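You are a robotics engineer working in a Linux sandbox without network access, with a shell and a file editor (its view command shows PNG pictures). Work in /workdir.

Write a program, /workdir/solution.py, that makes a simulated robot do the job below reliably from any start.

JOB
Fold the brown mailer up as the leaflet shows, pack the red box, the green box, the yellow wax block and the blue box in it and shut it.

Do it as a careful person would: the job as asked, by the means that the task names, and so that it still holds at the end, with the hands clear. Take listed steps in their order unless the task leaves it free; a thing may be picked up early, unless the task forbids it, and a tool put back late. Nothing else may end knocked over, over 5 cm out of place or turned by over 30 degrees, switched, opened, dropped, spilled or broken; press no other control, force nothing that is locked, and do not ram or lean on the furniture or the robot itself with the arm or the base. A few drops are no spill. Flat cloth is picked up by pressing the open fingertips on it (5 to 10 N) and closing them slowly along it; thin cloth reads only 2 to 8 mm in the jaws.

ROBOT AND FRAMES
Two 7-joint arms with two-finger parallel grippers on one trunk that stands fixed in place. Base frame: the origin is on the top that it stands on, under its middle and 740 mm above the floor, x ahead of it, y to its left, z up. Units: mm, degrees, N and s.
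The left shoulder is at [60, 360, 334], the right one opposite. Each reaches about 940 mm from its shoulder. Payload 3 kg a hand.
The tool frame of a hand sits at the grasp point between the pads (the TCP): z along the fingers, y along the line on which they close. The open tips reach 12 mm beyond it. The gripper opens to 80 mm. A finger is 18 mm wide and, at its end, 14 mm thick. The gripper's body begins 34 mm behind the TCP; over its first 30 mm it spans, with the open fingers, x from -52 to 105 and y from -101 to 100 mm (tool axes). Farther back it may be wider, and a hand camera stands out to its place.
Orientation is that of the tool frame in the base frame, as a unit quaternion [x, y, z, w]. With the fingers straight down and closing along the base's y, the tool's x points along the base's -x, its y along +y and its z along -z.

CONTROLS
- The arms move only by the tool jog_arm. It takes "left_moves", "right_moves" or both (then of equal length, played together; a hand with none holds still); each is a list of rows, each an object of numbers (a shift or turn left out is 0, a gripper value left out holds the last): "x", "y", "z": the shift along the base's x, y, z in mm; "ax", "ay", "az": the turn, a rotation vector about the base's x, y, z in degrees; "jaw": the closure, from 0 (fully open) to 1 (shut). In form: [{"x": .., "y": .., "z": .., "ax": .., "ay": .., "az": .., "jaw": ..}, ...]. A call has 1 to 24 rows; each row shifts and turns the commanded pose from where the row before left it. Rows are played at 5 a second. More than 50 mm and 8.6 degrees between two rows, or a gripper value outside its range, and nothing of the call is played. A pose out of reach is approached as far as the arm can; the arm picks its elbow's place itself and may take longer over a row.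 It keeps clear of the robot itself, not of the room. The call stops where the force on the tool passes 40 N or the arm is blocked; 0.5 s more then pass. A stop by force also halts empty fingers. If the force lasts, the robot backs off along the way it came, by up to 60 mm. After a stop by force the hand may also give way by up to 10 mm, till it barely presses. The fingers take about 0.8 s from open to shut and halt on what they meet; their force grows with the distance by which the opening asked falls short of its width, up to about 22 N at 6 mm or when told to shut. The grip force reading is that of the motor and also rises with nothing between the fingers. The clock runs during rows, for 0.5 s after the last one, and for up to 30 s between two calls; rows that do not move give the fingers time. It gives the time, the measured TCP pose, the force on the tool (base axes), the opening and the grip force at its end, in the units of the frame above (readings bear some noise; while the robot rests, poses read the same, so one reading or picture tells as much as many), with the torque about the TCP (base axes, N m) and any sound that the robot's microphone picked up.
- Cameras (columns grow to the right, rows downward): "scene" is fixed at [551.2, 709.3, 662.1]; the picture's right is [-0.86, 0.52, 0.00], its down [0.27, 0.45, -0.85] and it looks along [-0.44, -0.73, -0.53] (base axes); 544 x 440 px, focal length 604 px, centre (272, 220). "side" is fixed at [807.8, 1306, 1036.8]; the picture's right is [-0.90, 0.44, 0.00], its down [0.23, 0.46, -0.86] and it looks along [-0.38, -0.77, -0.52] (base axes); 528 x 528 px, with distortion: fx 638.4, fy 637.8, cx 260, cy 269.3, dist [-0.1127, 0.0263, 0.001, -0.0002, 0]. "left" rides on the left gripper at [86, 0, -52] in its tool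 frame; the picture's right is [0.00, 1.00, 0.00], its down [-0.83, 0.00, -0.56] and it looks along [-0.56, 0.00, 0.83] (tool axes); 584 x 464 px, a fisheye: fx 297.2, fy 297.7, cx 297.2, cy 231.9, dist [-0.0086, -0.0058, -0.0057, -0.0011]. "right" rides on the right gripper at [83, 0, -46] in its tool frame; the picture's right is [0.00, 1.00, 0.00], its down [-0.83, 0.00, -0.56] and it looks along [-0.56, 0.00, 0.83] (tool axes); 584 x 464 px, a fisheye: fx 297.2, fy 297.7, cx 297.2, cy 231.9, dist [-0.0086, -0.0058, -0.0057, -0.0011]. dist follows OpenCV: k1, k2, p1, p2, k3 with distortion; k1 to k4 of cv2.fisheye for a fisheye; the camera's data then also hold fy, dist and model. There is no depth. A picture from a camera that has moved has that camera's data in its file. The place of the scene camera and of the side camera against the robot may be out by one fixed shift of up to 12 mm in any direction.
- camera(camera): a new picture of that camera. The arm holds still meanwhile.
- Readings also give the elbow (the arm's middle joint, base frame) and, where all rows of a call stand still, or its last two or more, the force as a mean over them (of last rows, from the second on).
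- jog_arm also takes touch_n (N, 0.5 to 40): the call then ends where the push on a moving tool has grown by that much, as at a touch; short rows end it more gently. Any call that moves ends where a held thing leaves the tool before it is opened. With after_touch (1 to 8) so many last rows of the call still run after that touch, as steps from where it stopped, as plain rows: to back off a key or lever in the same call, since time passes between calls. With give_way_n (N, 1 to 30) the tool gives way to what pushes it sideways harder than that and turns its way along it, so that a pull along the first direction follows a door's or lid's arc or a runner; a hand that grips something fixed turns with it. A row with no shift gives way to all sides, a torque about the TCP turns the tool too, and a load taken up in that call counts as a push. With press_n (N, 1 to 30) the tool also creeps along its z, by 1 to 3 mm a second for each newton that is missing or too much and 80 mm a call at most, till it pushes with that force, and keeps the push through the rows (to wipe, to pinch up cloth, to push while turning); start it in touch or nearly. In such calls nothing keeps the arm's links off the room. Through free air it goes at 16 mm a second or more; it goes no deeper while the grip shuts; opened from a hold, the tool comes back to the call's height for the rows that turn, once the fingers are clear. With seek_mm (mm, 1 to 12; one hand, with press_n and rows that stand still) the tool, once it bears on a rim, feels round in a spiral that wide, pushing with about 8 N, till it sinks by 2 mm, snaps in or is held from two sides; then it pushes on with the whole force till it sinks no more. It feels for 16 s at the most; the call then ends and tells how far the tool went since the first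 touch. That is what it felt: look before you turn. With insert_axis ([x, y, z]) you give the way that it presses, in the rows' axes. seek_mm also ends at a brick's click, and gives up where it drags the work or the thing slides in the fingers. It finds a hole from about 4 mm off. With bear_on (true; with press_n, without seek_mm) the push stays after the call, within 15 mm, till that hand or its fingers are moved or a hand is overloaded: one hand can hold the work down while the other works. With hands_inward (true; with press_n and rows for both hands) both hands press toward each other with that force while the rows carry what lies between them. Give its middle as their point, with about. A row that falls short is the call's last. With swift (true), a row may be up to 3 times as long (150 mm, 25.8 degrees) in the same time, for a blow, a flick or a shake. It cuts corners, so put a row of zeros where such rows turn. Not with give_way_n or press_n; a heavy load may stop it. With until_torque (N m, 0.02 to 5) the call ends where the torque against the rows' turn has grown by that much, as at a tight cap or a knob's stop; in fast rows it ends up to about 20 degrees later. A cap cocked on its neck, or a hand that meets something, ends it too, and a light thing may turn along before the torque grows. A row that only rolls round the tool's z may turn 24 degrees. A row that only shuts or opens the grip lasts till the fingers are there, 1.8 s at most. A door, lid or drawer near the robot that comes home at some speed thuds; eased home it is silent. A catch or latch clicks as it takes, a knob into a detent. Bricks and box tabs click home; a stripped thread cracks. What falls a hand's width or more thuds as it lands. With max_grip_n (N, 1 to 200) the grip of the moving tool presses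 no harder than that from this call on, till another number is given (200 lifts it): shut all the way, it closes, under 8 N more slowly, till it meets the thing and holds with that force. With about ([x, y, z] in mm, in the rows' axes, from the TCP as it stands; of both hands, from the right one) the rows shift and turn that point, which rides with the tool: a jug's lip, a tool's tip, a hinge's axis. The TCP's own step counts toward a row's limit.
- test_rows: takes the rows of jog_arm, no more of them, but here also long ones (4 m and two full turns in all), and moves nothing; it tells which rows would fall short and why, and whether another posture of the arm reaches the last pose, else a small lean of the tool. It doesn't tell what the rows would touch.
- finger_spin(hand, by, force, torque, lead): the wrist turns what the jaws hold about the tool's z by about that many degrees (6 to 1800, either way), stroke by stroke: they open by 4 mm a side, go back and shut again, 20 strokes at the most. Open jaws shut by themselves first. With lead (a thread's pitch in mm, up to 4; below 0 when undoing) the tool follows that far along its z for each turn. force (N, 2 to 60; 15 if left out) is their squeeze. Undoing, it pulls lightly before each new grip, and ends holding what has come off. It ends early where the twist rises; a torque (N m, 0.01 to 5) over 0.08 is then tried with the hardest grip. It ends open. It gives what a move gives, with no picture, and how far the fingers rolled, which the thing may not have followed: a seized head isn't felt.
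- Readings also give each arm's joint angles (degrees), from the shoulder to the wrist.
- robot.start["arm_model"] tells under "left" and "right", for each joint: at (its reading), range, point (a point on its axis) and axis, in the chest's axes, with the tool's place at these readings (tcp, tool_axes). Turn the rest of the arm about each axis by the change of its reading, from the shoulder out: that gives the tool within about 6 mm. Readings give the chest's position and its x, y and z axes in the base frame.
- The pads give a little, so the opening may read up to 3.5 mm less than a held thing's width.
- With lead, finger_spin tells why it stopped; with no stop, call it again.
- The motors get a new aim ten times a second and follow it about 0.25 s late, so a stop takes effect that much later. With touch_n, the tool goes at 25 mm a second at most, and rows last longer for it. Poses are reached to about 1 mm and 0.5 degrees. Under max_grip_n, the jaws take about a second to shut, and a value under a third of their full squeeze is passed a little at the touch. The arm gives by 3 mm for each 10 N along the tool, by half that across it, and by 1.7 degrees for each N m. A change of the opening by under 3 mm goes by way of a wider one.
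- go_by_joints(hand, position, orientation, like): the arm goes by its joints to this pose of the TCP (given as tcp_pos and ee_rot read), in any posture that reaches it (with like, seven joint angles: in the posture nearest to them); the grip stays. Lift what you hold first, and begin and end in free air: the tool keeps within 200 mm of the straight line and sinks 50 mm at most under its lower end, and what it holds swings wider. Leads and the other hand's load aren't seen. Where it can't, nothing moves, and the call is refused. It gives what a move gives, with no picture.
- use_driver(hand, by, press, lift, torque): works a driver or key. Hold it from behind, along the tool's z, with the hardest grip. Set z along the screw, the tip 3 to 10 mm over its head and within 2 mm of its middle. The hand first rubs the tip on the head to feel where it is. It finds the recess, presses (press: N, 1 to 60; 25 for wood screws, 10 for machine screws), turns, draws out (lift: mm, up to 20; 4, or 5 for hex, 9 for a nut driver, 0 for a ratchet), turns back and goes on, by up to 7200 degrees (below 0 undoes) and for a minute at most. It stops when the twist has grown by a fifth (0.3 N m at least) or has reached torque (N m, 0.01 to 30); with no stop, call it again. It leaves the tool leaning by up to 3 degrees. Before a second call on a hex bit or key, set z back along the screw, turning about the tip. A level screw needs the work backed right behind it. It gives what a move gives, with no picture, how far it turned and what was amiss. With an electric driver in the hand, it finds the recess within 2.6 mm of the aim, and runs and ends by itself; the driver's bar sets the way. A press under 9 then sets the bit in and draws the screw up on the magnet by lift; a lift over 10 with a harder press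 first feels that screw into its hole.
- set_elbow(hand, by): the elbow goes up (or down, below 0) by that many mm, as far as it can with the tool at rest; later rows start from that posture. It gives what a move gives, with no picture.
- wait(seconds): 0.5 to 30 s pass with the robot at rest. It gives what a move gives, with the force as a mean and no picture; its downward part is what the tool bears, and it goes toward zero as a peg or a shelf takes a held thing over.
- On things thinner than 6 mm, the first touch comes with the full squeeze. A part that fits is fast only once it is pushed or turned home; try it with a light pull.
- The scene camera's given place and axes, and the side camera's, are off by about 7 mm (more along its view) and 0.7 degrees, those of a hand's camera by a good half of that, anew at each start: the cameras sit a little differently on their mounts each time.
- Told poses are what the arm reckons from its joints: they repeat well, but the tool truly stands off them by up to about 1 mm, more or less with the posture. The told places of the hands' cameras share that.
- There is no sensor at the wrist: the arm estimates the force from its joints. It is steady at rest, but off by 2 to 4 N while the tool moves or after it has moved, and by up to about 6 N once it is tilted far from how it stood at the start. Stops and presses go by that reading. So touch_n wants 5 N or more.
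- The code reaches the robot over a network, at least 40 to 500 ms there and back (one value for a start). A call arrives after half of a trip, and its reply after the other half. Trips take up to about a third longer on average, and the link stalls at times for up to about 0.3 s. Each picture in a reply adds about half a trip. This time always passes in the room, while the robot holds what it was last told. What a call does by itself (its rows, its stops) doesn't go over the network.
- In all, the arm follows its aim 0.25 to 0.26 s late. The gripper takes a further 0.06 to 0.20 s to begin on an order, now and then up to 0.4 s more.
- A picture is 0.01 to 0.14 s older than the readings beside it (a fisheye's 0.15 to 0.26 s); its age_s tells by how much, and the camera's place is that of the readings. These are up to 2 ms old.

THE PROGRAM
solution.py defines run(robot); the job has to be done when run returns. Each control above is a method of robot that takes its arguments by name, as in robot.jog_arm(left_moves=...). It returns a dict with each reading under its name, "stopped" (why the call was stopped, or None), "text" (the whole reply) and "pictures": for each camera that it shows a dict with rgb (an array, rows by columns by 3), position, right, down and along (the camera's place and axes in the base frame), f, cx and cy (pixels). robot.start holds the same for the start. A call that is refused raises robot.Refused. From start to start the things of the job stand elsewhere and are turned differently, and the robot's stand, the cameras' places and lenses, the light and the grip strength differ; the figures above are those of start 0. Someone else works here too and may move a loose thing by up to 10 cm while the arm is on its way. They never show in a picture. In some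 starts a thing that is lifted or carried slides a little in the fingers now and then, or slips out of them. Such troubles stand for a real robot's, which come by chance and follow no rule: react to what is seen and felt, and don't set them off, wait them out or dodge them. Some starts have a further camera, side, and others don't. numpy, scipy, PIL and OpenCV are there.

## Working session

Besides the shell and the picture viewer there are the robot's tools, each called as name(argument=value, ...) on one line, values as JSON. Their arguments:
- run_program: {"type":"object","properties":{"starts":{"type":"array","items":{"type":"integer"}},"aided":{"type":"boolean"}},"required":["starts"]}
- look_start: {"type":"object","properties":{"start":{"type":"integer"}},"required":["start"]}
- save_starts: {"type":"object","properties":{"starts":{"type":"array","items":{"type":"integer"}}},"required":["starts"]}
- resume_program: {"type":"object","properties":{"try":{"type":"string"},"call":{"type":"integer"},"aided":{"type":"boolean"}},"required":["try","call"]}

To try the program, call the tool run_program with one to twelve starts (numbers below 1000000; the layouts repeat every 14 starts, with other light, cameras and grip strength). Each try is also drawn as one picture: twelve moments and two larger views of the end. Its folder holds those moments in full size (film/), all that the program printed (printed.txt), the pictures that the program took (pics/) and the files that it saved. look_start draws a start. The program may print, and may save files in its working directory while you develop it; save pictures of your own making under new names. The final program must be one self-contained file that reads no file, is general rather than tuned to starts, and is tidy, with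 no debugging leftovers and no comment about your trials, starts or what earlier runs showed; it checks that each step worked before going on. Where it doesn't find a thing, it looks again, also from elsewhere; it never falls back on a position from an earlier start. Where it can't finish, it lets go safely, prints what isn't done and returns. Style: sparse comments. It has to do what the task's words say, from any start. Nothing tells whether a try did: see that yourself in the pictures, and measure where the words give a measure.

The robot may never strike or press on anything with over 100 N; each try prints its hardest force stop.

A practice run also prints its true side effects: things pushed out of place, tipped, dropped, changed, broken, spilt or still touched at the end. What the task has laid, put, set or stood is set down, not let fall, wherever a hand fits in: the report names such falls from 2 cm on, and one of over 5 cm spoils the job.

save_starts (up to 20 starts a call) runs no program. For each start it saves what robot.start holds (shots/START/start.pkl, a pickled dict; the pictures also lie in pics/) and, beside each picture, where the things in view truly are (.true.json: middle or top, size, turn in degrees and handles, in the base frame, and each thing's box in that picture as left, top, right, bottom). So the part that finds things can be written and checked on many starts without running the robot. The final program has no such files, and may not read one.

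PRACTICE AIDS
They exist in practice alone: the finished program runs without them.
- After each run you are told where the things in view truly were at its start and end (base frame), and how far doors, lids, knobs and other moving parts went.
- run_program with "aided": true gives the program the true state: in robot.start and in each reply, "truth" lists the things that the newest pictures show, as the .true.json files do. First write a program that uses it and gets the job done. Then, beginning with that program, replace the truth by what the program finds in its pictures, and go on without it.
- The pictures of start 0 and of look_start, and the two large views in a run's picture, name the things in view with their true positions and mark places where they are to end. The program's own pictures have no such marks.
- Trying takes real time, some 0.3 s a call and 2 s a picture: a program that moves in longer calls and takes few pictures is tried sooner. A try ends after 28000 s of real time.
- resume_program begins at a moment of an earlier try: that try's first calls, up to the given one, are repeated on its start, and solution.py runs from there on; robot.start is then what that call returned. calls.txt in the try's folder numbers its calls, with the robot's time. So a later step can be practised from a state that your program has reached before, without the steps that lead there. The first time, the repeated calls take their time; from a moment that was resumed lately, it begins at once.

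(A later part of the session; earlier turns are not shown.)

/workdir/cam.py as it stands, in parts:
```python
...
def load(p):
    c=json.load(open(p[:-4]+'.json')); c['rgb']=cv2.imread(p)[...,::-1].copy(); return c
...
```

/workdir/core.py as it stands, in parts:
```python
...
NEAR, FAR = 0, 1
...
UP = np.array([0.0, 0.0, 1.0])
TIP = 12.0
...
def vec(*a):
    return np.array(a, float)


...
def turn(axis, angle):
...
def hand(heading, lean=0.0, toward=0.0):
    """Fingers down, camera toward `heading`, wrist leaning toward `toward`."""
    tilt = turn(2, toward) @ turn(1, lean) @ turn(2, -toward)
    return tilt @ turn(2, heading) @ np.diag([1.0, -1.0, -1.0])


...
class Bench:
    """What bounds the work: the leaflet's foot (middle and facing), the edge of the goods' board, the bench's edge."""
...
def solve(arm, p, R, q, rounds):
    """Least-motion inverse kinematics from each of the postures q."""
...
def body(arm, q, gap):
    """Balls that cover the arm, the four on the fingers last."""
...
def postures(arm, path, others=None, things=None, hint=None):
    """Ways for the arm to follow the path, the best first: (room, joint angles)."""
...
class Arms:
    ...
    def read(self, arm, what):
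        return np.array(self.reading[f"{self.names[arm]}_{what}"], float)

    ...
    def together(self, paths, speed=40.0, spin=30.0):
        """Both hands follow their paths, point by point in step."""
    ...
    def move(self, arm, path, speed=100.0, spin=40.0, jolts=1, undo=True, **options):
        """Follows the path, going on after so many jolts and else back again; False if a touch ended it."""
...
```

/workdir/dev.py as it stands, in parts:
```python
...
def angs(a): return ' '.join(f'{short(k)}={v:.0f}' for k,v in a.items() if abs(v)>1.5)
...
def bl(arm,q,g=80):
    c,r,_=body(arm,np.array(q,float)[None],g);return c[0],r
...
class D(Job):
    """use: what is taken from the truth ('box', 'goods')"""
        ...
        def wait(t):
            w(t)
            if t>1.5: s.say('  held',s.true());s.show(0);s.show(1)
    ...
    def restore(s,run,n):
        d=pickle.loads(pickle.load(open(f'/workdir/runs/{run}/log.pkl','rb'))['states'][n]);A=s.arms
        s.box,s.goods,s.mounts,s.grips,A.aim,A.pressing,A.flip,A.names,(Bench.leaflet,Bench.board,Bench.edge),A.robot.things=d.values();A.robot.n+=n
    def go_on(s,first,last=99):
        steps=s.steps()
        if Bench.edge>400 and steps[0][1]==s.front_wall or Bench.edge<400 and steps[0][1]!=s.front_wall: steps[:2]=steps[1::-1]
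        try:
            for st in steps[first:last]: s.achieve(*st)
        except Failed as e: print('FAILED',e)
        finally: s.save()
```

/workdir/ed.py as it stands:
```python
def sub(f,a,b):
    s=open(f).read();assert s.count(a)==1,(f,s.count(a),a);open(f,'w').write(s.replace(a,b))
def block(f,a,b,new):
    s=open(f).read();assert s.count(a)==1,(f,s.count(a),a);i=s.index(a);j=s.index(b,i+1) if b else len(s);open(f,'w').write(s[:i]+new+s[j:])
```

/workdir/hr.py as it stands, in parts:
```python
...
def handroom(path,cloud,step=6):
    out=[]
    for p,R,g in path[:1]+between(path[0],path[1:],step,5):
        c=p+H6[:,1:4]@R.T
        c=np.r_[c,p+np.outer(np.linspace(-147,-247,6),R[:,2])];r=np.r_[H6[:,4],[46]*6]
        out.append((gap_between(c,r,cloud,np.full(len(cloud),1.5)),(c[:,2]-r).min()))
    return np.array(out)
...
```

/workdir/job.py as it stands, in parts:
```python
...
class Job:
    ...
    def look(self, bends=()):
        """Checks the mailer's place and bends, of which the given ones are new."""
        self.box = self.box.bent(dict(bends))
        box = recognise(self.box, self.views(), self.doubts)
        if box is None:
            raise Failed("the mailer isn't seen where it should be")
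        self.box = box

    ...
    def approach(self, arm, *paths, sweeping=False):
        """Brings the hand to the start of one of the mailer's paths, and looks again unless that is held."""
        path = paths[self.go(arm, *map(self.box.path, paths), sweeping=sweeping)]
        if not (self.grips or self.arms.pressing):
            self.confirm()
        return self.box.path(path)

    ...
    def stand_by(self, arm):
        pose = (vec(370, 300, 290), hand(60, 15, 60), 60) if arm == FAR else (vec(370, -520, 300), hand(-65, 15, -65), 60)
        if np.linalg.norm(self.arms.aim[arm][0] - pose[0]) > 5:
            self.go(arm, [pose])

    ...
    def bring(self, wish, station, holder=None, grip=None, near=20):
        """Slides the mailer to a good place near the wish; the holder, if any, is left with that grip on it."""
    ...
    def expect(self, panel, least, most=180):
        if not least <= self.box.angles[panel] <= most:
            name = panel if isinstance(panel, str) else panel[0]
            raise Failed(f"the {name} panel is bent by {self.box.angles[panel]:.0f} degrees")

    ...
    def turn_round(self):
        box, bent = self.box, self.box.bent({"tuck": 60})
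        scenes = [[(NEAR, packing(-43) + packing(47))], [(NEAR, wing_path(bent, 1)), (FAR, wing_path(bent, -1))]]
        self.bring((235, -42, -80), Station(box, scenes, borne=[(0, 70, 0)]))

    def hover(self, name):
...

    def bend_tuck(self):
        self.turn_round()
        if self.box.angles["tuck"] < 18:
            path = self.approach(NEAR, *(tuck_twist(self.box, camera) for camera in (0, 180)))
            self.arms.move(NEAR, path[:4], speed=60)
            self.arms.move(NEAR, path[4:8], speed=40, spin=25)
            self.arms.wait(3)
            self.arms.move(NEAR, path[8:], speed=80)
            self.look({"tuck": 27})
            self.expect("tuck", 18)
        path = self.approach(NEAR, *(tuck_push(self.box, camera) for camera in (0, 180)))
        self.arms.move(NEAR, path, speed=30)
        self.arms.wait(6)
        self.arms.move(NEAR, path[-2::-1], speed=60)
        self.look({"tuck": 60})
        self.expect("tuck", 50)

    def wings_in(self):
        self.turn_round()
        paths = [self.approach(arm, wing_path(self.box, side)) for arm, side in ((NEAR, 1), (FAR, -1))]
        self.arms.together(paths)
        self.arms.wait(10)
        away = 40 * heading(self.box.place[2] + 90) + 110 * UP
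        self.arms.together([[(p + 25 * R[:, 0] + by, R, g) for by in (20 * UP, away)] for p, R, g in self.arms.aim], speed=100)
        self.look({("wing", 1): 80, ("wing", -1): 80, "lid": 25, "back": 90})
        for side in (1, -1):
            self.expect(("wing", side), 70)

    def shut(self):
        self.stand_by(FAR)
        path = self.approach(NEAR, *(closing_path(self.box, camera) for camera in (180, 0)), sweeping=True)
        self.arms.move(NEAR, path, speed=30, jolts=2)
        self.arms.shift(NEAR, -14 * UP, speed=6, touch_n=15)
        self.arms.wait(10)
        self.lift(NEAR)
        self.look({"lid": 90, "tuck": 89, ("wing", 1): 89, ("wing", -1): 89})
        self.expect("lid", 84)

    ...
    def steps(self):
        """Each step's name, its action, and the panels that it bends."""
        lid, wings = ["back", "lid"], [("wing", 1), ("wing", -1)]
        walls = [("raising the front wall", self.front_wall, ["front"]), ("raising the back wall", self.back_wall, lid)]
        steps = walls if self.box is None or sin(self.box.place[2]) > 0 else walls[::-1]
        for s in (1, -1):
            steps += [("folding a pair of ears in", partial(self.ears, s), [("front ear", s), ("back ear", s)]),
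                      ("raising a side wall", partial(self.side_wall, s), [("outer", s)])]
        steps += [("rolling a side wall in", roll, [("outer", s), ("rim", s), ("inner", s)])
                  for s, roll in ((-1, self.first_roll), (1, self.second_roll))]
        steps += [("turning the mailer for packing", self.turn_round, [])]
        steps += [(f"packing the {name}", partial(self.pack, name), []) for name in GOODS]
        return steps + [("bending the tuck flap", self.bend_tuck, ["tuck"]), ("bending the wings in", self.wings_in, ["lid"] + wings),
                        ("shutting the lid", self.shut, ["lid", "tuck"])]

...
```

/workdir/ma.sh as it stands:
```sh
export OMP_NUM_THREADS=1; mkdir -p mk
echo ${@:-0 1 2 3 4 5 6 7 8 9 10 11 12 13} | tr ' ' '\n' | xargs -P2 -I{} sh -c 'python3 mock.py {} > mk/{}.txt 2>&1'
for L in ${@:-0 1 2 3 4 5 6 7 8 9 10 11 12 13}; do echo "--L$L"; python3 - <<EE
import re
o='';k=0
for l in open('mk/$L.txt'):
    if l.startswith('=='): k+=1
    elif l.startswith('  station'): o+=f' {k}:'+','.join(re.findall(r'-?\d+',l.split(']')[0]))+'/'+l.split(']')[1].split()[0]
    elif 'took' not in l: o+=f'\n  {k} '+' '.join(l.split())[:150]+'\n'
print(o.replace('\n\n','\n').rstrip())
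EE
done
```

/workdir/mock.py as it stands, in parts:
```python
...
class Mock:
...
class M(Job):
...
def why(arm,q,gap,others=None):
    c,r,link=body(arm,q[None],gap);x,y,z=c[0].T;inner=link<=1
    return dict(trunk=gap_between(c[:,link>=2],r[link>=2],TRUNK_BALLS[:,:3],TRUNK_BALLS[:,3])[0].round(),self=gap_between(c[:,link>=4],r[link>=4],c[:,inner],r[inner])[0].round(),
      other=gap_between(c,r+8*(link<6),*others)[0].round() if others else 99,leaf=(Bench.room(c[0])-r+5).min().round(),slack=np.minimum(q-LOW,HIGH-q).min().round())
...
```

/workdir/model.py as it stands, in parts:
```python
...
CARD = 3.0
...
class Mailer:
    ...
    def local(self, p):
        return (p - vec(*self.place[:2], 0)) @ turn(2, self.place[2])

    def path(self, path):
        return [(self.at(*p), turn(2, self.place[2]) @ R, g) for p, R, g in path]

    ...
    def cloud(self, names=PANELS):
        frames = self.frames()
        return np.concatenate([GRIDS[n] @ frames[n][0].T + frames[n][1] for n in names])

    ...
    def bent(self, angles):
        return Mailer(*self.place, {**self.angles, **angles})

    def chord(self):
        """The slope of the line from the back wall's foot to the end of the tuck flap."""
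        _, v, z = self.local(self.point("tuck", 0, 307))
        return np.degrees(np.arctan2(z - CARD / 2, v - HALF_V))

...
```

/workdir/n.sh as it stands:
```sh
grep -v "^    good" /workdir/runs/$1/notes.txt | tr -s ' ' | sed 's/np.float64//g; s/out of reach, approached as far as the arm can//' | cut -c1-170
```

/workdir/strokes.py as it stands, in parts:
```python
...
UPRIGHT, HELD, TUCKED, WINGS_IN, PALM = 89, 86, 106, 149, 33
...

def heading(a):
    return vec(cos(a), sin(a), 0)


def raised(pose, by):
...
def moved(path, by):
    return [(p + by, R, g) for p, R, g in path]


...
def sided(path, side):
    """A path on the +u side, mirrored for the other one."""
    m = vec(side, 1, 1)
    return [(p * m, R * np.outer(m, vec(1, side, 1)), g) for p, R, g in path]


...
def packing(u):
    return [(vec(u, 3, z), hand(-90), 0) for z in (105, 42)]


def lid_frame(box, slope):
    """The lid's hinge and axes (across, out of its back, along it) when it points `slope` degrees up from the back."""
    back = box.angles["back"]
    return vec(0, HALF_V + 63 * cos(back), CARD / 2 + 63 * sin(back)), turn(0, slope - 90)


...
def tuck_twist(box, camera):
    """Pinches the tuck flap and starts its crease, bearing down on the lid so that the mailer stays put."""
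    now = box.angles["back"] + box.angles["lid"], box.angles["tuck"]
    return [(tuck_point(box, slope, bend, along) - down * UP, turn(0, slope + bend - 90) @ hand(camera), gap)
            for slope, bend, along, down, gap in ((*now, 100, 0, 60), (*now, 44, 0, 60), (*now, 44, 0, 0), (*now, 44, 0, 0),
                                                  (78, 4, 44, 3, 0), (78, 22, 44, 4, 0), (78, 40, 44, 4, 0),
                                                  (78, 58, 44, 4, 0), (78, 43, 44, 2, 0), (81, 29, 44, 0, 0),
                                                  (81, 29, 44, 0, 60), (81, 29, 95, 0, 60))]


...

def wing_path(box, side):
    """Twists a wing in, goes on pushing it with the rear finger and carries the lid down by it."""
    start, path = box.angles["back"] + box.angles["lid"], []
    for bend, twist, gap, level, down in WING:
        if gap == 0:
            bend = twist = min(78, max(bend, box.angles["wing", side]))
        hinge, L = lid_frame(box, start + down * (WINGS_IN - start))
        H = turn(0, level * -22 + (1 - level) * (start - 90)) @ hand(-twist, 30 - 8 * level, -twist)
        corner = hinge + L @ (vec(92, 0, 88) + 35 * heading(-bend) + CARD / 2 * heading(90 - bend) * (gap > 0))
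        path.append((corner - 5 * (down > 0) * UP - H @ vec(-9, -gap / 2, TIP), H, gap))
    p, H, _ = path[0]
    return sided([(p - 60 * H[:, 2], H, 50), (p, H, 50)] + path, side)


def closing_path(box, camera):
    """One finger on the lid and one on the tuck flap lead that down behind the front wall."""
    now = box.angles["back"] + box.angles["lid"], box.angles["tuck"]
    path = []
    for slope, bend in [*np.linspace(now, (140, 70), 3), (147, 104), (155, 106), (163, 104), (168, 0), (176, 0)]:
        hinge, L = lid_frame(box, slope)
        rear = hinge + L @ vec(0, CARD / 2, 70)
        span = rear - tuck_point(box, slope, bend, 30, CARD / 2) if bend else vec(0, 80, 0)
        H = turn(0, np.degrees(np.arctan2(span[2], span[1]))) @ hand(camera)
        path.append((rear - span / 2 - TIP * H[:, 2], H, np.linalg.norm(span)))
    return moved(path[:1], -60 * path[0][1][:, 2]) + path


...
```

```bash
cd /workdir && cat > t.py <<'E'
from ed import *
sub('strokes.py','''    p, H, _ = path[0]
    return sided([(p - 60 * H[:, 2], H, 50), (p, H, 50)] + path, side)''','''    path += [moved(path, by)[-1] for by in (vec(20, 10, 28), vec(24, 50, 120))]
    p, H, _ = path[0]
    return sided([(p - 60 * H[:, 2], H, 50), (p, H, 50)] + path, side)''')
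sub('job.py','''        self.arms.together(paths)
        self.arms.wait(10)
        away = 40 * heading(self.box.place[2] + 90) + 110 * UP
        self.arms.together([[(p + 25 * R[:, 0] + by, R, g) for by in (20 * UP, away)] for p, R, g in self.arms.aim], speed=100)
''','''        self.arms.together([path[:-2] for path in paths])
        self.arms.wait(10)
        self.arms.together([path[-2:] for path in paths], speed=100)
''')
E
python3 t.py; time ./ma.sh 2 6 | grep -v "plan"; cat > solution.py <<'E'
import sys;sys.path.insert(0,'/workdir')
from dev import *
def run(robot):
    j=D(robot);j.restore('066_start6',474);j.go_on(14)
E
```

```text
--L2
 2:248,-165,71/12.5 3:225,-130,222/14.0 4:280,-191,94/14.0
 5:280,-198,94/14.0 6:268,-63,126/14.0 8:260,-105,112/12.6 9:265,-105,88/14.0 10:228,-42,-80/14.0
  17 The mailer is folded, packed and shut.
  17 717.8 326
--L6
 2:241,-165,100/12.5 3:225,-130,222/14.0 4:280,-191,94/14.0
 6:265,-49,126/14.0 8:260,-105,112/12.6 9:265,-105,88/14.0 10:228,-42,-80/14.0
  17 The mailer is folded, packed and shut.
  17 716.6 325
real	0m45.951s
user	1m27.571s
sys	0m0.728s
```

resume_program(try="066_start6", call=474, aided=true)

```text
start 6: the program ran to its end; ended at 1081 s after 53 calls; force stops 0; side effects: none; picture: runs/067_start6/film.png
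truly, at the start (base frame, mm): brown mailer middle [192.0, -155.0, 2.0], turned 100.0 degrees; red box middle [73.0, 173.0, 22.0], turned 96.0 degrees; brown mailer inside top [188.0, -156.0, 3.0], turned 100.0 degrees; green box middle [6.0, 166.0, 22.0], turned 96.0 degrees; yellow wax block middle [204.0, 187.0, 21.0], turned 96.0 degrees; blue box middle [140.0, 181.0, 21.0], turned 96.0 degrees
truly, at the end (base frame, mm): brown mailer middle [236.0, -30.0, 2.0], turned -80.0 degrees; red box middle [227.0, 32.0, 13.0], turned 10.0 degrees; green box middle [237.0, -2.0, 13.0], turned 10.0 degrees; yellow wax block middle [239.0, -39.0, 12.0], turned 10.0 degrees; brown mailer left lid wing middle [289.0, 96.0, 128.0], turned to 8.2 degrees (shut 90.0, open 0.0); brown mailer tuck flap middle [299.0, -19.0, 205.0], turned to 60.6 degrees (shut 90.0, open 0.0); brown mailer left wall top middle [218.0, 68.0, 65.0], turned to 80.2 degrees (shut 90.0, open 0.0); brown mailer left back ear middle [255.0, 75.0, 34.0], turned to 89.5 degrees (shut 90.0, open 0.0); brown mailer lid middle [312.0, -17.0, 126.0], turned to -3.8 degrees (shut 90.0, open 0.0); brown mailer left outer wall middle [217.0, 72.0, 33.0], turned to 89.6 degrees (shut 90.0, open 0.0); brown mailer left inner wall middle [219.0, 65.0, 35.0], turned to 99.1 degrees (shut 90.0, open 0.0); order board middle [110.0, 177.0, 6.0], turned 96.0 degrees; brown mailer back wall middle [301.0, -19.0, 33.0], turned to 85.6 degrees (shut 90.0, open 0.0); brown mailer right lid wing middle [331.0, -131.0, 128.0], turned to 3.0 degrees (shut 90.0, open 0.0)
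truly, parts that move: brown mailer left front ear turns from 90 (shut) to 0 (open) degrees: -0 at the start, -18.9 to 141.3 on the way, 89.5 at the end; brown mailer front wall turns from 90 (shut) to 0 (open) degrees: 0 at the start, 0 to 143.6 on the way, 86.3 at the end; brown mailer left outer wall turns from 90 (shut) to 0 (open) degrees: 0 at the start, 0 to 90.5 on the way, 89.6 at the end; brown mailer left wall top turns from 90 (shut) to 0 (open) degrees: 0 at the start, 0 to 97.6 on the way, 80.2 at the end; brown mailer left inner wall turns from 90 (shut) to 0 (open) degrees: 0 at the start, 0 to 113.7 on the way, 99.1 at the end; brown mailer right front ear turns from 90 (shut) to 0 (open) degrees: -0 at the start, -20.3 to 142.6 on the way, 89.6 at the end; brown mailer right outer wall turns from 90 (shut) to 0 (open) degrees: 0 at the start, 0 to 90.4 on the way, 89.7 at the end; brown mailer back wall turns from 90 (shut) to 0 (open) degrees: -0 at the start, -0.2 to 137.2 on the way, 85.6 at the end
While bending the wings in, there is no room to work on the mailer; trying again.
While bending the wings in, there is no room to work on the mailer; trying again.
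While bending the wings in, there is no room to work on the mailer; trying again.
FAILED there is no room to work on the mailer
```

```bash
cd /workdir && cat > t.py <<'E'
from ed import *
sub('job.py','''        box, bent = self.box, self.box.bent({"tuck": 60})
        scenes = [[(NEAR, packing(-43) + packing(47))], [(NEAR, wing_path(bent, 1)), (FAR, wing_path(bent, -1))]]
''','''        box = self.box.bent({"lid": -3, "tuck": 0, ("wing", 1): 0, ("wing", -1): 0})
        scenes = [[(NEAR, packing(-43) + packing(47))], [(NEAR, wing_path(box, 1)), (FAR, wing_path(box, -1))]]
''')
E
python3 t.py
```

```text
(no output)
```

resume_program(try="066_start6", call=474, aided=true)

```text
start 6: the program ran to its end; ended at 1147 s after 76 calls; force stops 0; side effects: none; picture: runs/068_start6/film.png
truly, at the start (base frame, mm): brown mailer middle [192.0, -155.0, 2.0], turned 100.0 degrees; red box middle [73.0, 173.0, 22.0], turned 96.0 degrees; brown mailer inside top [188.0, -156.0, 3.0], turned 100.0 degrees; green box middle [6.0, 166.0, 22.0], turned 96.0 degrees; yellow wax block middle [204.0, 187.0, 21.0], turned 96.0 degrees; blue box middle [140.0, 181.0, 21.0], turned 96.0 degrees
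truly, at the end (base frame, mm): brown mailer middle [236.0, -30.0, 2.0], turned -80.0 degrees; red box middle [227.0, 32.0, 13.0], turned 10.0 degrees; brown mailer inside top [240.0, -30.0, 3.0], turned -80.0 degrees; green box middle [237.0, -2.0, 13.0], turned 10.0 degrees; yellow wax block middle [239.0, -39.0, 12.0], turned 10.0 degrees; blue box middle [246.0, -76.0, 12.0], turned 10.0 degrees; brown mailer right lid wing middle [331.0, -131.0, 128.0], turned to 3.0 degrees (shut 90.0, open 0.0); brown mailer tuck flap middle [299.0, -19.0, 205.0], turned to 60.6 degrees (shut 90.0, open 0.0); brown mailer right wall top middle [253.0, -129.0, 65.0], turned to 75.8 degrees (shut 90.0, open 0.0); brown mailer lid middle [312.0, -17.0, 126.0], turned to -3.8 degrees (shut 90.0, open 0.0); brown mailer right back ear middle [290.0, -122.0, 34.0], turned to 89.6 degrees (shut 90.0, open 0.0); brown mailer right outer wall middle [254.0, -132.0, 33.0], turned to 89.7 degrees (shut 90.0, open 0.0); brown mailer back wall middle [301.0, -19.0, 33.0], turned to 85.6 degrees (shut 90.0, open 0.0); brown mailer left lid wing middle [289.0, 96.0, 128.0], turned to 8.2 degrees (shut 90.0, open 0.0); brown mailer front wall middle [171.0, -42.0, 33.0], turned to 86.3 degrees (shut 90.0, open 0.0); brown mailer left wall top middle [218.0, 68.0, 65.0], turned to 80.2 degrees (shut 90.0, open 0.0)
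truly, parts that move: brown mailer tuck flap turns from 90 (shut) to 0 (open) degrees: 60.6 at the start, 60.6 to 60.6 on the way, 60.6 at the end; brown mailer lid turns from 90 (shut) to 0 (open) degrees: -3.8 at the start, -3.8 to -3.8 on the way, -3.8 at the end; brown mailer left lid wing turns from 90 (shut) to 0 (open) degrees: 8.2 at the start, 8.2 to 8.2 on the way, 8.2 at the end; brown mailer right lid wing turns from 90 (shut) to 0 (open) degrees: 3 at the start, 3 to 3 on the way, 3 at the end; brown mailer left wall top turns from 90 (shut) to 0 (open) degrees: 80.2 at the start, 80.2 to 80.2 on the way, 80.2 at the end; brown mailer right wall top turns from 90 (shut) to 0 (open) degrees: 75.8 at the start, 75.8 to 75.8 on the way, 75.8 at the end; brown mailer back wall turns from 90 (shut) to 0 (open) degrees: 85.6 at the start, 85.6 to 85.6 on the way, 85.6 at the end; brown mailer front wall turns from 90 (shut) to 0 (open) degrees: 86.3 at the start, 86.3 to 86.3 on the way, 86.3 at the end
While bending the wings in, the left arm finds no free way; trying again.
While bending the wings in, the left arm finds no free way; trying again.
While bending the wings in, the left arm finds no free way; trying again.
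FAILED the left arm finds no free way
```

```bash
cd /workdir && cat >> mock.py <<'E'
def from_state(run,n,box=None):
    L=pickle.load(open(f'/workdir/runs/{run}/log.pkl','rb'));d=pickle.loads(L['states'][max(k for k in L['states'] if k<=n)])
    r=[c[3] for c in L['calls'] if c[0]<=n and 'left_joint angles' in c[3]][-1]
    m=Mock([r[a+'_joint angles'] for a in d['names']]);m.g=[r[a+'_finger_gap'] for a in d['names']];m.start=m.r()
    j=M(m);j.L=int(run.split('start')[1])%14;j.box,j.goods=d['box'],d['goods'];Bench.leaflet,Bench.board,Bench.edge=d['bench']
    if n in L['states']: j.grips=d['grips']
    else: j.box=[e['true'] for e in L['log'] if e['kind']=='box' and e['n']<=n][-1]
    return j
E
cat > t.py <<'E'
import sys;sys.argv.append('-v')
from mock import *
j=from_state('066_start6',474);print(angs(j.box.angles),j.box.place)
j.wings_in()
E
python3 t.py 2>&1 | tail -12; ./n.sh 068_start6 | head
```

```text
             ~~~~~~~~~~~~~^^^^^^^^^^^^^^^^^^^^^^^^^^^^^^^^
  File "/workdir/job.py", line 84, in approach
    path = paths[self.go(arm, *map(self.box.path, paths), sweeping=sweeping)]
                 ~~~~~~~^^^^^^^^^^^^^^^^^^^^^^^^^^^^^^^^^^^^^^^^^^^^^^^^^^^^
  File "/workdir/job.py", line 80, in go
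    return self.arms.approach(arm, *paths, sweeping=sweeping)
           ~~~~~~~~~~~~~~~~~~^^^^^^^^^^^^^^^^^^^^^^^^^^^^^^^^
  File "/workdir/mock.py", line 52, in _lap
    k=_ap(s,arm,*paths,sweeping=sweeping);w=_p(arm,paths[k],s.balls(1-arm),None if sweeping else s.things,s.joints(arm))
  File "/workdir/core.py", line 443, in approach
    raise Failed(f"the {self.names[arm]} arm finds no free way")
core.Failed: the left arm finds no free way
== bending the wings in 474
#481 t980 approach/wings_in [236. -30. -80.] front=86 back=86 lid=-4 tuck=61 fe+=90 be+=90 outer+=90 rim+=76 inner+=103 wing+=3 fe-=90 be-=90 outer-=90 rim-=80 inner-=99 
WITHDRAW the left arm finds no free way
#493 t999 find_mailer [236. -30. -80.] 
#504 t1040 approach/wings_in [236. -30. -80.] 
WITHDRAW the left arm finds no free way
#516 t1056 find_mailer [236. -30. -80.] 
#527 t1093 approach/wings_in [236. -30. -80.] 
WITHDRAW the left arm finds no free way
#539 t1109 find_mailer [236. -30. -80.] 
```

```bash
cd /workdir && python3 t.py 2>&1 | head -5; cat > t.py <<'E'
from mock import *
j=from_state('066_start6',474);b=j.box
P=[b.path(wing_path(b,s)) for s in (1,-1)]
q=[postures(a,P[a])[0][1][0] for a in (0,1)];T=cKDTree(b.cloud())
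for k in range(len(P[0])):
    q=[solve(a,*P[a][k][:2],q[a][None],30)[0][0] for a in (0,1)]
    o=[]
    for a in (0,1):
        c,r,l=body(a,q[a][None],0);u=(l>=3)&(l<=5);o.append((T.query(c[0,u])[0]-r[u]).min().round())
    print(k,b.local(P[0][k][0]),q[0].round(),q[1].round(),why(0,q[0],0,bl(1,q[1],0))['other'],o)
E
python3 t.py
```

```text
front=86 back=86 lid=-4 tuck=61 fe+=90 be+=90 outer+=90 rim+=76 inner+=103 wing+=3 fe-=90 be-=90 outer-=90 rim-=80 inner-=99 wing-=8 [236. -30. -80.]
  station [235. -12. -86.] 2.3 20s
  MOCK plan N [ 265. -152.  210.] room 5 [ -19  -28   39  162   58   61 -117] [ -4 -33  36 164  49  70 -99] 34 {'slack': (1, 12)}
  MOCK route 2 () 0.2 [21.8 43.4]
  plan N 0 [ 264.7 -152.3  210.4] 5Traceback (most recent call last):
  File "/workdir/t.py", line 4, in <module>
    q=[postures(a,P[a])[0][1][0] for a in (0,1)];T=cKDTree(b.cloud())
       ~~~~~~~~~~~~~~~~^^^
IndexError: list index out of range
```

```bash
cd /workdir && cat > t.py <<'E'
from ed import *
block('strokes.py','\nWING = ','\n\n\ndef heading','')
block('strokes.py','def wing_path','def closing_path','''def wing_twist(box, side):
    """Pinches a wing and twists it in, then half way back."""
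    (hinge, L), now, path = lid_frame(box, box.slope()), box.angles["wing", side], []
    twist = [(bend, 0, 0) for bend in (now, *np.linspace(now, 100, 6), 84, 68, 52)]
    for bend, above, gap in [(now, 60, 50), (now, 0, 50)] + twist + [(52, 0, 40), (52, 60, 40)]:
        H = L @ hand(-bend, 14, -bend)
        path.append((hinge + L @ (vec(92, 0, 86) + 34 * heading(-bend)) - H @ vec(-9, 0, TIP + above), H, gap))
    return sided(path, side)


def wing_push(box, side):
    """The rear finger pushes a wing in and carries the lid down by it."""
    H, now, path = turn(0, -22) @ hand(0, 22, 0), box.angles["wing", side], []
    rows = [(box.slope(), bend, 0) for bend in np.linspace(now, 98, 3)]
    for slope, bend, down in rows + [(slope, 98, 5) for slope in np.linspace(box.slope(), WINGS_IN, 6)]:
        hinge, L = lid_frame(box, slope)
        corner = hinge + L @ (vec(92, 0, 86) + 33 * heading(-bend) + CARD / 2 * heading(90 - bend))
        path.append((corner - down * UP - H @ vec(-9, -22.5, TIP), H, 45))
    lead = [moved(path, by)[0] for by in (vec(35, 25, 60), 10 * heading(90 - now))]
    return sided(lead + path + [moved(path, by)[-1] for by in (vec(20, 10, 28), vec(24, 50, 120))], side)


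''')
s=open('strokes.py').read().replace('box.angles["back"] + box.angles["lid"]','box.slope()');open('strokes.py','w').write(s)
sub('model.py','''    def chord(self):''','''    def slope(self):
        return self.angles["back"] + self.angles["lid"]

    def chord(self):''')
block('job.py','        scenes = [[(NEAR, packing(-43)','        self.bring((235','''        scenes = [[(NEAR, packing(-43) + packing(47))]]
        scenes += [[(NEAR, stroke(box, 1)), (FAR, stroke(box, -1))] for stroke in (wing_twist, wing_push)]
''')
sub('job.py','''    def bend_tuck(self):
''','''    def bend_wings(self):
        """Each hand twists its wing in turn, while the other one steadies the lid."""
        self.turn_round()
        paths = [self.approach(arm, wing_twist(self.box, side)) for arm, side in ((NEAR, 1), (FAR, -1))]
        self.arms.together([path[:4] for path in paths], speed=60)
        for arm, path in enumerate(paths):
            self.arms.move(arm, path[4:-5])
            self.arms.wait(5)
            self.arms.move(arm, path[-5:-2])
        self.arms.together([path[-2:] for path in paths], speed=80)
        self.check_wings({}, 55, 45)

    def check_wings(self, bends, likely, least):
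        self.look({**bends, ("wing", 1): likely, ("wing", -1): likely})
        for side in (1, -1):
            self.expect(("wing", side), least)

    def bend_tuck(self):
''')
sub('job.py','''        self.turn_round()
        if self.box.angles["tuck"] < 18:''','''        self.turn_round()
        self.stand_by(FAR)
        if self.box.angles["tuck"] < 18:''')
sub('job.py','wing_path(self.box, side)','wing_push(self.box, side)')
block('job.py','        self.look({("wing", 1): 80','\n    def shut','''        self.check_wings({"lid": 25, "back": 90}, 80, 70)
''')
sub('job.py','''[("bending the tuck flap", self.bend_tuck, ["tuck"]), ("bending the wings in", self.wings_in, ["lid"] + wings),
                        ("shutting''','''[("bending the wings", self.bend_wings, wings), ("bending the tuck flap", self.bend_tuck, ["tuck"]),
                        ("leading the wings in", self.wings_in, ["lid"] + wings), ("shutting''')
E
python3 t.py; cat > t.py <<'E'
import sys;sys.argv.append('-v')
from mock import *
from hr import handroom
j=from_state('066_start6',474);b=j.box=j.box.bent({'tuck':0})
print(handroom(b.path(wing_twist(b,1)),b.cloud(['lid','tuck']),15)[:,0].round())
j.bend_wings();j.bend_tuck();b=j.box;j.wings_in();j.shut()
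print(handroom(b.path(wing_push(b,1)[:5]),b.cloud(['lid','tuck',('wing',1)]),15)[:,0].round())
E
python3 t.py 2>&1 | tail -32
```

```text
[48. 37. 27. 16.  9.  9.  9.  9.  9.  8.  8.  8.  8.  8.  7.  7.  8.  7.  7.  6.  7.  6.  5.  5.  5.  4.  4.  3.  3.  3.  4.  4.  5.  5.  5.  5.  6.  6.  6.  7.  7.  7.  7. 15. 24. 34. 45.]
  station [231. -72. -68.] 12.5 15s
  MOCK plan N [ 370. -520.  300.] room 30 [ -31  -26    0  148    9   71 -150] [ -31  -26    0  148    9   71 -150] 2 {}
  MOCK route 2 () 0.2 [27.  97.1]
  MOCK plan F [154. -60. 148.] room -9 [  88   -1  -16  163  -16   12 -172] [  95   -1  -17  153  -12   24 -160] 14 {'trunk': (-9, 3)}
  MOCK plan F [154. -60. 148.] room -9 [ 84  -1 -12 163 -16  12   8] [ 89  -1 -12 153 -12  24  20] 14 {'trunk': (-9, 3)}
  MOCK plan F [ 184. -134.  148.] room 30 [  75   11    1  143   -8   32 -177] [  77   13    0  131   -5   42 -168] 14 {}
  MOCK route 3 () 0.7 [14.5 35. ]
  MOCK plan N [ 320. -175.  223.] room -79 [ 86 -41 -66 156 -27  53 -61] [ 66 -42 -41 170 -27  43  -8] 28 {'other': (-79, 17), 'slack': (1, 14)}
Traceback (most recent call last):
  File "/workdir/t.py", line 6, in <module>
    j.bend_wings();j.bend_tuck();b=j.box;j.wings_in();j.shut()
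    ~~~~~~~~~~~~^^
  File "/workdir/job.py", line 443, in bend_wings
    paths = [self.approach(arm, wing_twist(self.box, side)) for arm, side in ((NEAR, 1), (FAR, -1))]
             ~~~~~~~~~~~~~^^^^^^^^^^^^^^^^^^^^^^^^^^^^^^^^^
  File "/workdir/job.py", line 84, in approach
    path = paths[self.go(arm, *map(self.box.path, paths), sweeping=sweeping)]
                 ~~~~~~~^^^^^^^^^^^^^^^^^^^^^^^^^^^^^^^^^^^^^^^^^^^^^^^^^^^^
  File "/workdir/job.py", line 80, in go
    return self.arms.approach(arm, *paths, sweeping=sweeping)
           ~~~~~~~~~~~~~~~~~~^^^^^^^^^^^^^^^^^^^^^^^^^^^^^^^^
  File "/workdir/mock.py", line 52, in _lap
    k=_ap(s,arm,*paths,sweeping=sweeping);w=_p(arm,paths[k],s.balls(1-arm),None if sweeping else s.things,s.joints(arm))
  File "/workdir/core.py", line 443, in approach
    raise Failed(f"the {self.names[arm]} arm finds no free way")
core.Failed: the right arm finds no free way
```

```bash
cd /workdir && cat > t.py <<'E'
from mock import *
j=from_state('066_start6',474);b0=j.box.bent({'tuck':0})
for pl in ((235,-42,-80),(235,-20,-85),(235,0,-90),(255,-20,-85),(255,0,-90),(270,0,-90)):
  b=b0.put(pl);P=[b.path(wing_twist(b,s)) for s in (1,-1)];print(pl)
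  for a in (0,1):
    o=[]
    for n in (6,7,8,9):
        w=postures(a,P[a][:n]);o.append((round(w[0][0]),w[0][1][-1].round().astype(int).tolist()) if w else None)
    print('  ',a,[x and x[0] for x in o],o[-1] or o[-2])
E
python3 t.py
```

```text
(235, -42, -80)
   0 [30, 26, 26, 26] (26, [-12, -49, 75, 165, 61, 49, 8])
   1 [30, 30, 30, 30] (30, [-11, -42, 80, 157, 53, 47, 43])
(235, -20, -85)
   0 [30, 29, 29, 29] (29, [-11, -49, 77, 163, 60, 49, 16])
   1 [30, 30, 30, 30] (30, [-11, -46, 79, 159, 56, 49, 33])
(235, 0, -90)
   0 [29, 29, 29, 29] (29, [-11, -47, 78, 161, 58, 49, 25])
   1 [29, 29, 29, 29] (29, [-11, -47, 78, 161, 58, 49, 25])
(255, -20, -85)
   0 [29, 30, 30, 30] (30, [-10, -34, 70, 163, 45, 37, 23])
   1 [30, 30, 30, 30] (30, [-8, -29, 71, 160, 38, 37, 43])
(255, 0, -90)
   0 [28, 30, 30, 30] (30, [-11, -34, 73, 161, 45, 39, 31])
   1 [30, 30, 30, 30] (30, [-10, -32, 71, 161, 43, 37, 32])
(270, 0, -90)
   0 [30, 30, 30, 30] (30, [7, -17, 47, 162, 13, 29, 51])
   1 [30, 30, 30, 30] (30, [9, -17, 46, 162, 12, 29, 52])
```

```bash
cd /workdir && cat > t.py <<'E'
from mock import *
j=from_state('066_start6',474);b0=j.box.bent({'tuck':0})
for pl in ((235,-42,-80),(235,0,-90),(260,0,-90)):
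  b=b0.put(pl);P=[b.path(wing_twist(b,s)) for s in (1,-1)];print(pl);T=cKDTree(b.cloud())
  for a in (0,1):
    W=postures(a,P[a])
    for r,t in W[:5]:
        c,rr,l=body(a,t,0);u=(l>=3)&(l<=5);th=(T.query(c[:,u])[0]-rr[u]).min(1)
        print('  ',a,round(r),t[0].round().astype(int),t[t[:,3].argmax()].round().astype(int),'things',th.min().round(),th.argmin(),len(t))
  t0,t1=(postures(a,P[a])[0][1] for a in (0,1))
  print([int(why(1,q,0,bl(0,t0[-5],0))['other']) for q in t1]);print([int(why(0,q,0,bl(1,t1[4],0))['other']) for q in t0])
E
python3 t.py
```

```text
(235, -42, -80)
   0 26 [ -14  -31   42  160   43   57 -101] [ -5 -44  54 170  58  49 -49] things 54.0 17 28
   0 30 [ -34  -47   61  158   58   72 -112] [-18 -61  66 168  71  66 -57] things 54.0 17 28
   0 18 [ -1 -27  29 161  36  53 -95] [  3 -31  50 171  53  33 -35] things 54.0 17 28
   0 10 [ 13 -25  15 161  29  50 -90] [ 14 -26  37 172  42  28 -28] things 54.0 17 28
   0 3 [ 26 -24   1 162  22  47 -85] [ 24 -25  25 173  32  25 -20] things 54.0 17 28
   1 30 [  8 -38  38 167  51  49 -66] [  8 -27  52 169  61  31 -47] things 54.0 17 28
   1 24 [ 20 -34  26 168  42  43 -59] [ 20 -23  41 170  50  25 -28] things 54.0 17 28
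   1 16 [ 32 -32  12 169  32  39 -53] [ 33 -21  26 171  39  21 -21] things 54.0 17 28
   1 17 [ 87 -49 -59 169 -41  42  -2] [ 90 -27 -54 171 -41  21  32] things 54.0 17 28
   1 10 [ 43 -32  -1 170  22  36 -46] [ 44 -20  13 172  28  19 -14] things 54.0 17 28
[106, 106, 89, 75, 75, 75, 75, 75, 71, 70, 67, 66, 63, 60, 53, 45, 35, 24, 34, 43, 50, 58, 62, 65, 65, 65, 74, 79]
[141, 141, 127, 116, 116, 116, 116, 116, 109, 101, 92, 84, 75, 67, 58, 50, 41, 31, 39, 47, 54, 61, 68, 75, 75, 75, 84, 97]
(235, 0, -90)
   0 27 [ -5 -34  40 163  48  55 -88] [  2 -44  55 169  59  46 -32] things 54.0 17 28
   0 19 [  8 -30  27 164  40  49 -82] [ 11 -37  45 171  49  39 -25] things 54.0 17 28
   0 24 [-24 -48  58 161  61  69 -98] [-10 -59  67 168  71  62 -39] things 54.0 17 28
   0 12 [ 21 -28  13 165  32  45 -76] [ 21 -33  33 172  39  34 -18] things 54.0 17 28
   0 6 [ 33 -28   0 166  23  43 -70] [ 31 -23  22 173  31  22 -13] things 54.0 17 28
   1 27 [ -3 -36  40 165  49  54 -82] [  2 -44  55 170  58  46 -31] things 54.0 17 28
   1 19 [  9 -32  28 166  41  48 -76] [ 12 -37  44 171  49  39 -25] things 54.0 17 28
   1 25 [-21 -49  57 163  62  68 -92] [ -9 -58  67 168  70  61 -39] things 54.0 17 28
   1 12 [ 22 -30  14 167  32  44 -70] [ 22 -33  32 172  38  34 -18] things 54.0 17 28
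   1 6 [ 34 -29   0 167  23  42 -64] [ 34 -22  17 173  31  22 -22] things 54.0 17 28
[116, 116, 100, 87, 87, 87, 87, 87, 78, 69, 60, 51, 43, 35, 26, 18, 7, -4, 6, 15, 24, 31, 38, 46, 46, 46, 57, 71]
[126, 126, 112, 101, 101, 101, 101, 101, 97, 95, 91, 89, 86, 84, 80, 75, 67, 58, 66, 73, 78, 82, 85, 87, 87, 87, 97, 110]
(260, 0, -90)
   0 29 [ 18 -24  14 162  31  45 -78] [ 18 -28  31 169  35  32 -20] things 54.0 17 28
   0 30 [  5 -26  28 161  38  48 -83] [  7 -32  44 168  46  37 -27] things 54.0 17 28
   0 24 [ 31 -23  -1 162  23  43 -73] [ 29 -19  20 170  28  22 -14] things 54.0 17 28
   0 30 [ -9 -29  41 160  45  53 -89] [ -3 -39  56 167  56  43 -34] things 54.0 17 28
   0 29 [ 89 -48 -67 161 -38  48 -28] [ 84 -25 -52 169 -37  24  29] things 54.0 17 28
   1 29 [ 19 -25  14 163  31  44 -72] [ 19 -28  30 169  35  32 -19] things 54.0 17 28
   1 30 [  6 -27  28 162  39  47 -78] [  8 -32  43 168  45  36 -26] things 54.0 17 28
   1 30 [ -7 -31  41 161  46  52 -83] [ -3 -38  55 167  56  43 -33] things 54.0 17 28
   1 24 [ 32 -25   0 164  23  41 -66] [ 30 -19  19 170  27  22 -14] things 54.0 17 28
   1 30 [ 88 -49 -66 162 -40  48 -21] [ 85 -26 -54 169 -39  25  31] things 54.0 17 28
[153, 153, 137, 123, 123, 123, 123, 123, 116, 109, 102, 96, 81, 67, 54, 45, 40, 38, 39, 43, 50, 60, 72, 85, 85, 85, 92, 103]
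[156, 156, 141, 129, 129, 129, 129, 129, 126, 125, 123, 123, 122, 121, 117, 112, 97, 84, 95, 107, 116, 120, 122, 123, 123, 123, 130, 139]
```

```bash
cd /workdir && python3 - <<'E'
from ed import *
sub('strokes.py','hand(-bend, 14, -bend)','hand(-bend, 8 + bend / 30, -bend)')
sub('strokes.py','vec(92, 0, 86) + 34 * heading','vec(92, 0, 80) + 39 * heading')
E
cat > t.py <<'E'
import sys;sys.argv+=['-v','-d']
from mock import *
from hr import handroom
j=from_state('066_start6',474);b=j.box=j.box.bent({'tuck':0})
print(handroom(b.path(wing_twist(b,1)),b.cloud(['lid','tuck']),15)[:,0].round())
j.bend_wings();j.bend_tuck();b=j.box;j.wings_in();j.shut()
print(handroom(b.path(wing_push(b,1)[:5]),b.cloud(['lid','tuck',('wing',1)]),15)[:,0].round())
E
python3 t.py 2>&1 | head -32
```

```text
[38. 27. 19. 10.  6.  6.  6.  6.  6.  6.  6.  6.  7.  6.  6.  6.  7.  6.  6.  6.  6.  6.  5.  5.  6.  5.  5.  5.  5.  5.  5.  5.  6.  5.  5.  6.  6.  6.  6.  6.  7.  7.  7. 11. 19. 27. 38.]
  diag [235. -42. -80.] [{}]
     N room 30 [ 65   4   0 156   0  20  55] [ 57  11  -1 166   3   3  43] 9 {'slack': (5, 6)}
     N room 27 [-11 -29  42 159  37  55 -97] [ -4 -48  48 168  49  56 -45] 28 {'slack': (5, 12)}
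     F room 30 [ 18 -30  26 165  34  45 -62] [ 19 -39  41 167  39  45  -2] 28 {'slack': (5, 9)}
     N room 25 [ -51  -41   66  150   53   88 -118] [ -30  -50   58  162   61   89 -111] 17 {'slack': (4, 13)}
     F room 18 [  6 -32  25 165  52  61 -82] [ 18 -37  34 169  65  56 -74] 17 {'slack': (3, 14)}
  station [231. -72. -68.] 12.5 15s
  MOCK plan N [ 370. -520.  300.] room 30 [ -31  -26    0  148    9   71 -150] [ -31  -26    0  148    9   71 -150] 2 {}
  MOCK route 2 () 0.1 [27.  97.1]
  MOCK plan F [154. -60. 148.] room -9 [  88   -1  -16  163  -16   12 -172] [  95   -1  -17  153  -12   24 -160] 14 {'trunk': (-9, 3)}
  MOCK plan F [154. -60. 148.] room -9 [ 84  -1 -12 163 -16  12   8] [ 89  -1 -12 153 -12  24  20] 14 {'trunk': (-9, 3)}
  MOCK plan F [ 184. -134.  148.] room 30 [  75   11    1  143   -8   32 -177] [  77   13    0  131   -5   42 -168] 14 {}
  MOCK route 3 () 0.7 [14.5 35. ]
  MOCK plan N [ 319. -176.  219.] room -70 [ 94 -48 -71 154 -41  61 -49] [ 79 -47 -53 166 -39  52   2] 28 {'other': (-70, 17), 'slack': (4, 14)}
Traceback (most recent call last):
  File "/workdir/t.py", line 6, in <module>
    j.bend_wings();j.bend_tuck();b=j.box;j.wings_in();j.shut()
    ~~~~~~~~~~~~^^
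  File "/workdir/job.py", line 443, in bend_wings
    paths = [self.approach(arm, wing_twist(self.box, side)) for arm, side in ((NEAR, 1), (FAR, -1))]
             ~~~~~~~~~~~~~^^^^^^^^^^^^^^^^^^^^^^^^^^^^^^^^^
  File "/workdir/job.py", line 84, in approach
    path = paths[self.go(arm, *map(self.box.path, paths), sweeping=sweeping)]
                 ~~~~~~~^^^^^^^^^^^^^^^^^^^^^^^^^^^^^^^^^^^^^^^^^^^^^^^^^^^^
  File "/workdir/job.py", line 80, in go
    return self.arms.approach(arm, *paths, sweeping=sweeping)
           ~~~~~~~~~~~~~~~~~~^^^^^^^^^^^^^^^^^^^^^^^^^^^^^^^^
  File "/workdir/mock.py", line 52, in _lap
    k=_ap(s,arm,*paths,sweeping=sweeping);w=_p(arm,paths[k],s.balls(1-arm),None if sweeping else s.things,s.joints(arm))
  File "/workdir/core.py", line 443, in approach
    raise Failed(f"the {self.names[arm]} arm finds no free way")
```

```bash
cd /workdir && python3 - <<'E'
from ed import *
sub('job.py','borne=[(0, 70, 0)]))\n','borne=[(0, 60, 0)]))\n        self.stand_by(FAR)\n')
sub('job.py','''        self.turn_round()
        self.stand_by(FAR)
''','''        self.turn_round()
''')
E
python3 t.py 2>&1 | tail -n +2 | head -32
```

```text
  MOCK plan F [370. 300. 290.] room 30 [   4  -36    0  158   15   65 -123] [   4  -36    0  158   15   65 -123] 2 {}
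  MOCK plan N [ 301. -150.  219.] room 29 [  5 -24  27 159  27  50 -86] [  8 -38  37 167  37  49 -35] 28 {'slack': (5, 12)}
  MOCK route 2 () 0.1 [27.  38.6]
  MOCK plan F [256. 104. 219.] room 30 [  5 -37  40 166  45  52 -62] [  8 -46  50 167  49  53 -11] 28 {'slack': (5, 9)}
  MOCK plan F [370. 300. 290.] room 30 [   4  -36    0  158   15   65 -123] [   4  -36    0  158   15   65 -123] 2 {}
  MOCK plan N [290. -20. 276.] room 30 [ 65 -12 -15 137   3  60 -51] [ 58 -25   1 157 -24  37 -23] 22 {}
  MOCK route 2 () 0.1 [40.6 37.5]
  MOCK plan N [223. -32. 129.] room 30 [ 60 -21   0 155   3  48 -42] [ 31  -7  30 164 -55  15  15] 8 {}
  MOCK route 2 () 0.1 [39.3 11.7]
  MOCK plan N [ 267. -152.  211.] room 23 [ -20  -28   42  155   44   75 -104] [ -13  -36   44  163   52   75 -102] 17 {'slack': (4, 13)}
  MOCK route 2 () 0.1 [19.3 61.3]
  MOCK plan F [224.  96. 211.] room 12 [ -5 -42  38 167  60  71 -84] [  3 -45  46 170  71  68 -79] 17 {'slack': (2, 14)}
  MOCK plan F [370. 300. 290.] room 30 [   4  -36    0  158   15   65 -123] [   4  -36    0  158   15   65 -123] 2 {}
  MOCK plan N [190.5 -38.   82.9] none
  MOCK plan N [190. -38.  83.] room 30 [ 41   9   3 127  23  82 -66] [ 39   3  27 165  -5  13 -28] 13 {}
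[86. 72. 59. 46. 34. 22. 14.  7. -1.]
```

```bash
cd /workdir; cat > solution.py <<'E'
import sys;sys.path.insert(0,'/workdir')
from dev import *
def run(robot):
    j=D(robot);j.restore('066_start6',443);j.go_on(13)
E
```

```text
(no output)
```

resume_program(try="066_start6", call=443, aided=true)

```text
start 6: the program ran to its end; ended at 1136 s after 129 calls; force stops 1, the hardest at 50 N; side effects: none; picture: runs/069_start6/film.png
truly, at the start (base frame, mm): brown mailer middle [192.0, -155.0, 2.0], turned 100.0 degrees; red box middle [73.0, 173.0, 22.0], turned 96.0 degrees; brown mailer inside top [188.0, -156.0, 3.0], turned 100.0 degrees; green box middle [6.0, 166.0, 22.0], turned 96.0 degrees; yellow wax block middle [204.0, 187.0, 21.0], turned 96.0 degrees; blue box middle [140.0, 181.0, 21.0], turned 96.0 degrees
truly, at the end (base frame, mm): brown mailer middle [169.0, -49.0, 2.0], turned -81.0 degrees; red box middle [161.0, 14.0, 13.0], turned 9.0 degrees; brown mailer inside top [173.0, -48.0, 3.0], turned -81.0 degrees; green box middle [171.0, -21.0, 13.0], turned 9.0 degrees; yellow wax block middle [173.0, -58.0, 12.0], turned 10.0 degrees; blue box middle [179.0, -96.0, 12.0], turned 10.0 degrees; brown mailer left lid wing middle [202.0, 64.0, 128.0], turned to 52.2 degrees (shut 90.0, open 0.0); brown mailer tuck flap middle [214.0, -42.0, 203.0], turned to 60.7 degrees (shut 90.0, open 0.0); brown mailer lid middle [237.0, -38.0, 127.0], turned to 3.9 degrees (shut 90.0, open 0.0); brown mailer left wall top middle [152.0, 50.0, 64.0], turned to 91.5 degrees (shut 90.0, open 0.0); order board middle [110.0, 177.0, 6.0], turned 96.0 degrees; brown mailer left outer wall middle [152.0, 53.0, 33.0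], turned to 89.5 degrees (shut 90.0, open 0.0); brown mailer left inner wall middle [153.0, 46.0, 33.0], turned to 87.9 degrees (shut 90.0, open 0.0); brown mailer right lid wing middle [237.0, -146.0, 128.0], turned to 50.3 degrees (shut 90.0, open 0.0); brown mailer back wall middle [234.0, -38.0, 33.0], turned to 85.6 degrees (shut 90.0, open 0.0)
truly, parts that move: brown mailer left front ear turns from 90 (shut) to 0 (open) degrees: -0 at the start, -18.9 to 141.3 on the way, 89.5 at the end; brown mailer front wall turns from 90 (shut) to 0 (open) degrees: 0 at the start, 0 to 143.6 on the way, 86.3 at the end; brown mailer left outer wall turns from 90 (shut) to 0 (open) degrees: 0 at the start, 0 to 90.5 on the way, 89.5 at the end; brown mailer left wall top turns from 90 (shut) to 0 (open) degrees: 0 at the start, 0 to 97.6 on the way, 91.5 at the end; brown mailer left inner wall turns from 90 (shut) to 0 (open) degrees: 0 at the start, 0 to 113.7 on the way, 87.9 at the end; brown mailer right front ear turns from 90 (shut) to 0 (open) degrees: -0 at the start, -20.3 to 142.6 on the way, 89.5 at the end; brown mailer right outer wall turns from 90 (shut) to 0 (open) degrees: 0 at the start, 0 to 90.4 on the way, 89.5 at the end; brown mailer back wall turns from 90 (shut) to 0 (open) degrees: -0 at the start, -0.2 to 137.2 on the way, 85.6 at the end
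While leading the wings in, the arms stopped in row 7 (left hand): the force on the tool passed its limit at 50 N (the readings are from after the stop); the commanded pose is now the measured one; trying again.
While leading the wings in, the left arm finds no free way; trying again.
While leading the wings in, the left arm finds no free way; trying again.
FAILED the left arm finds no free way
```

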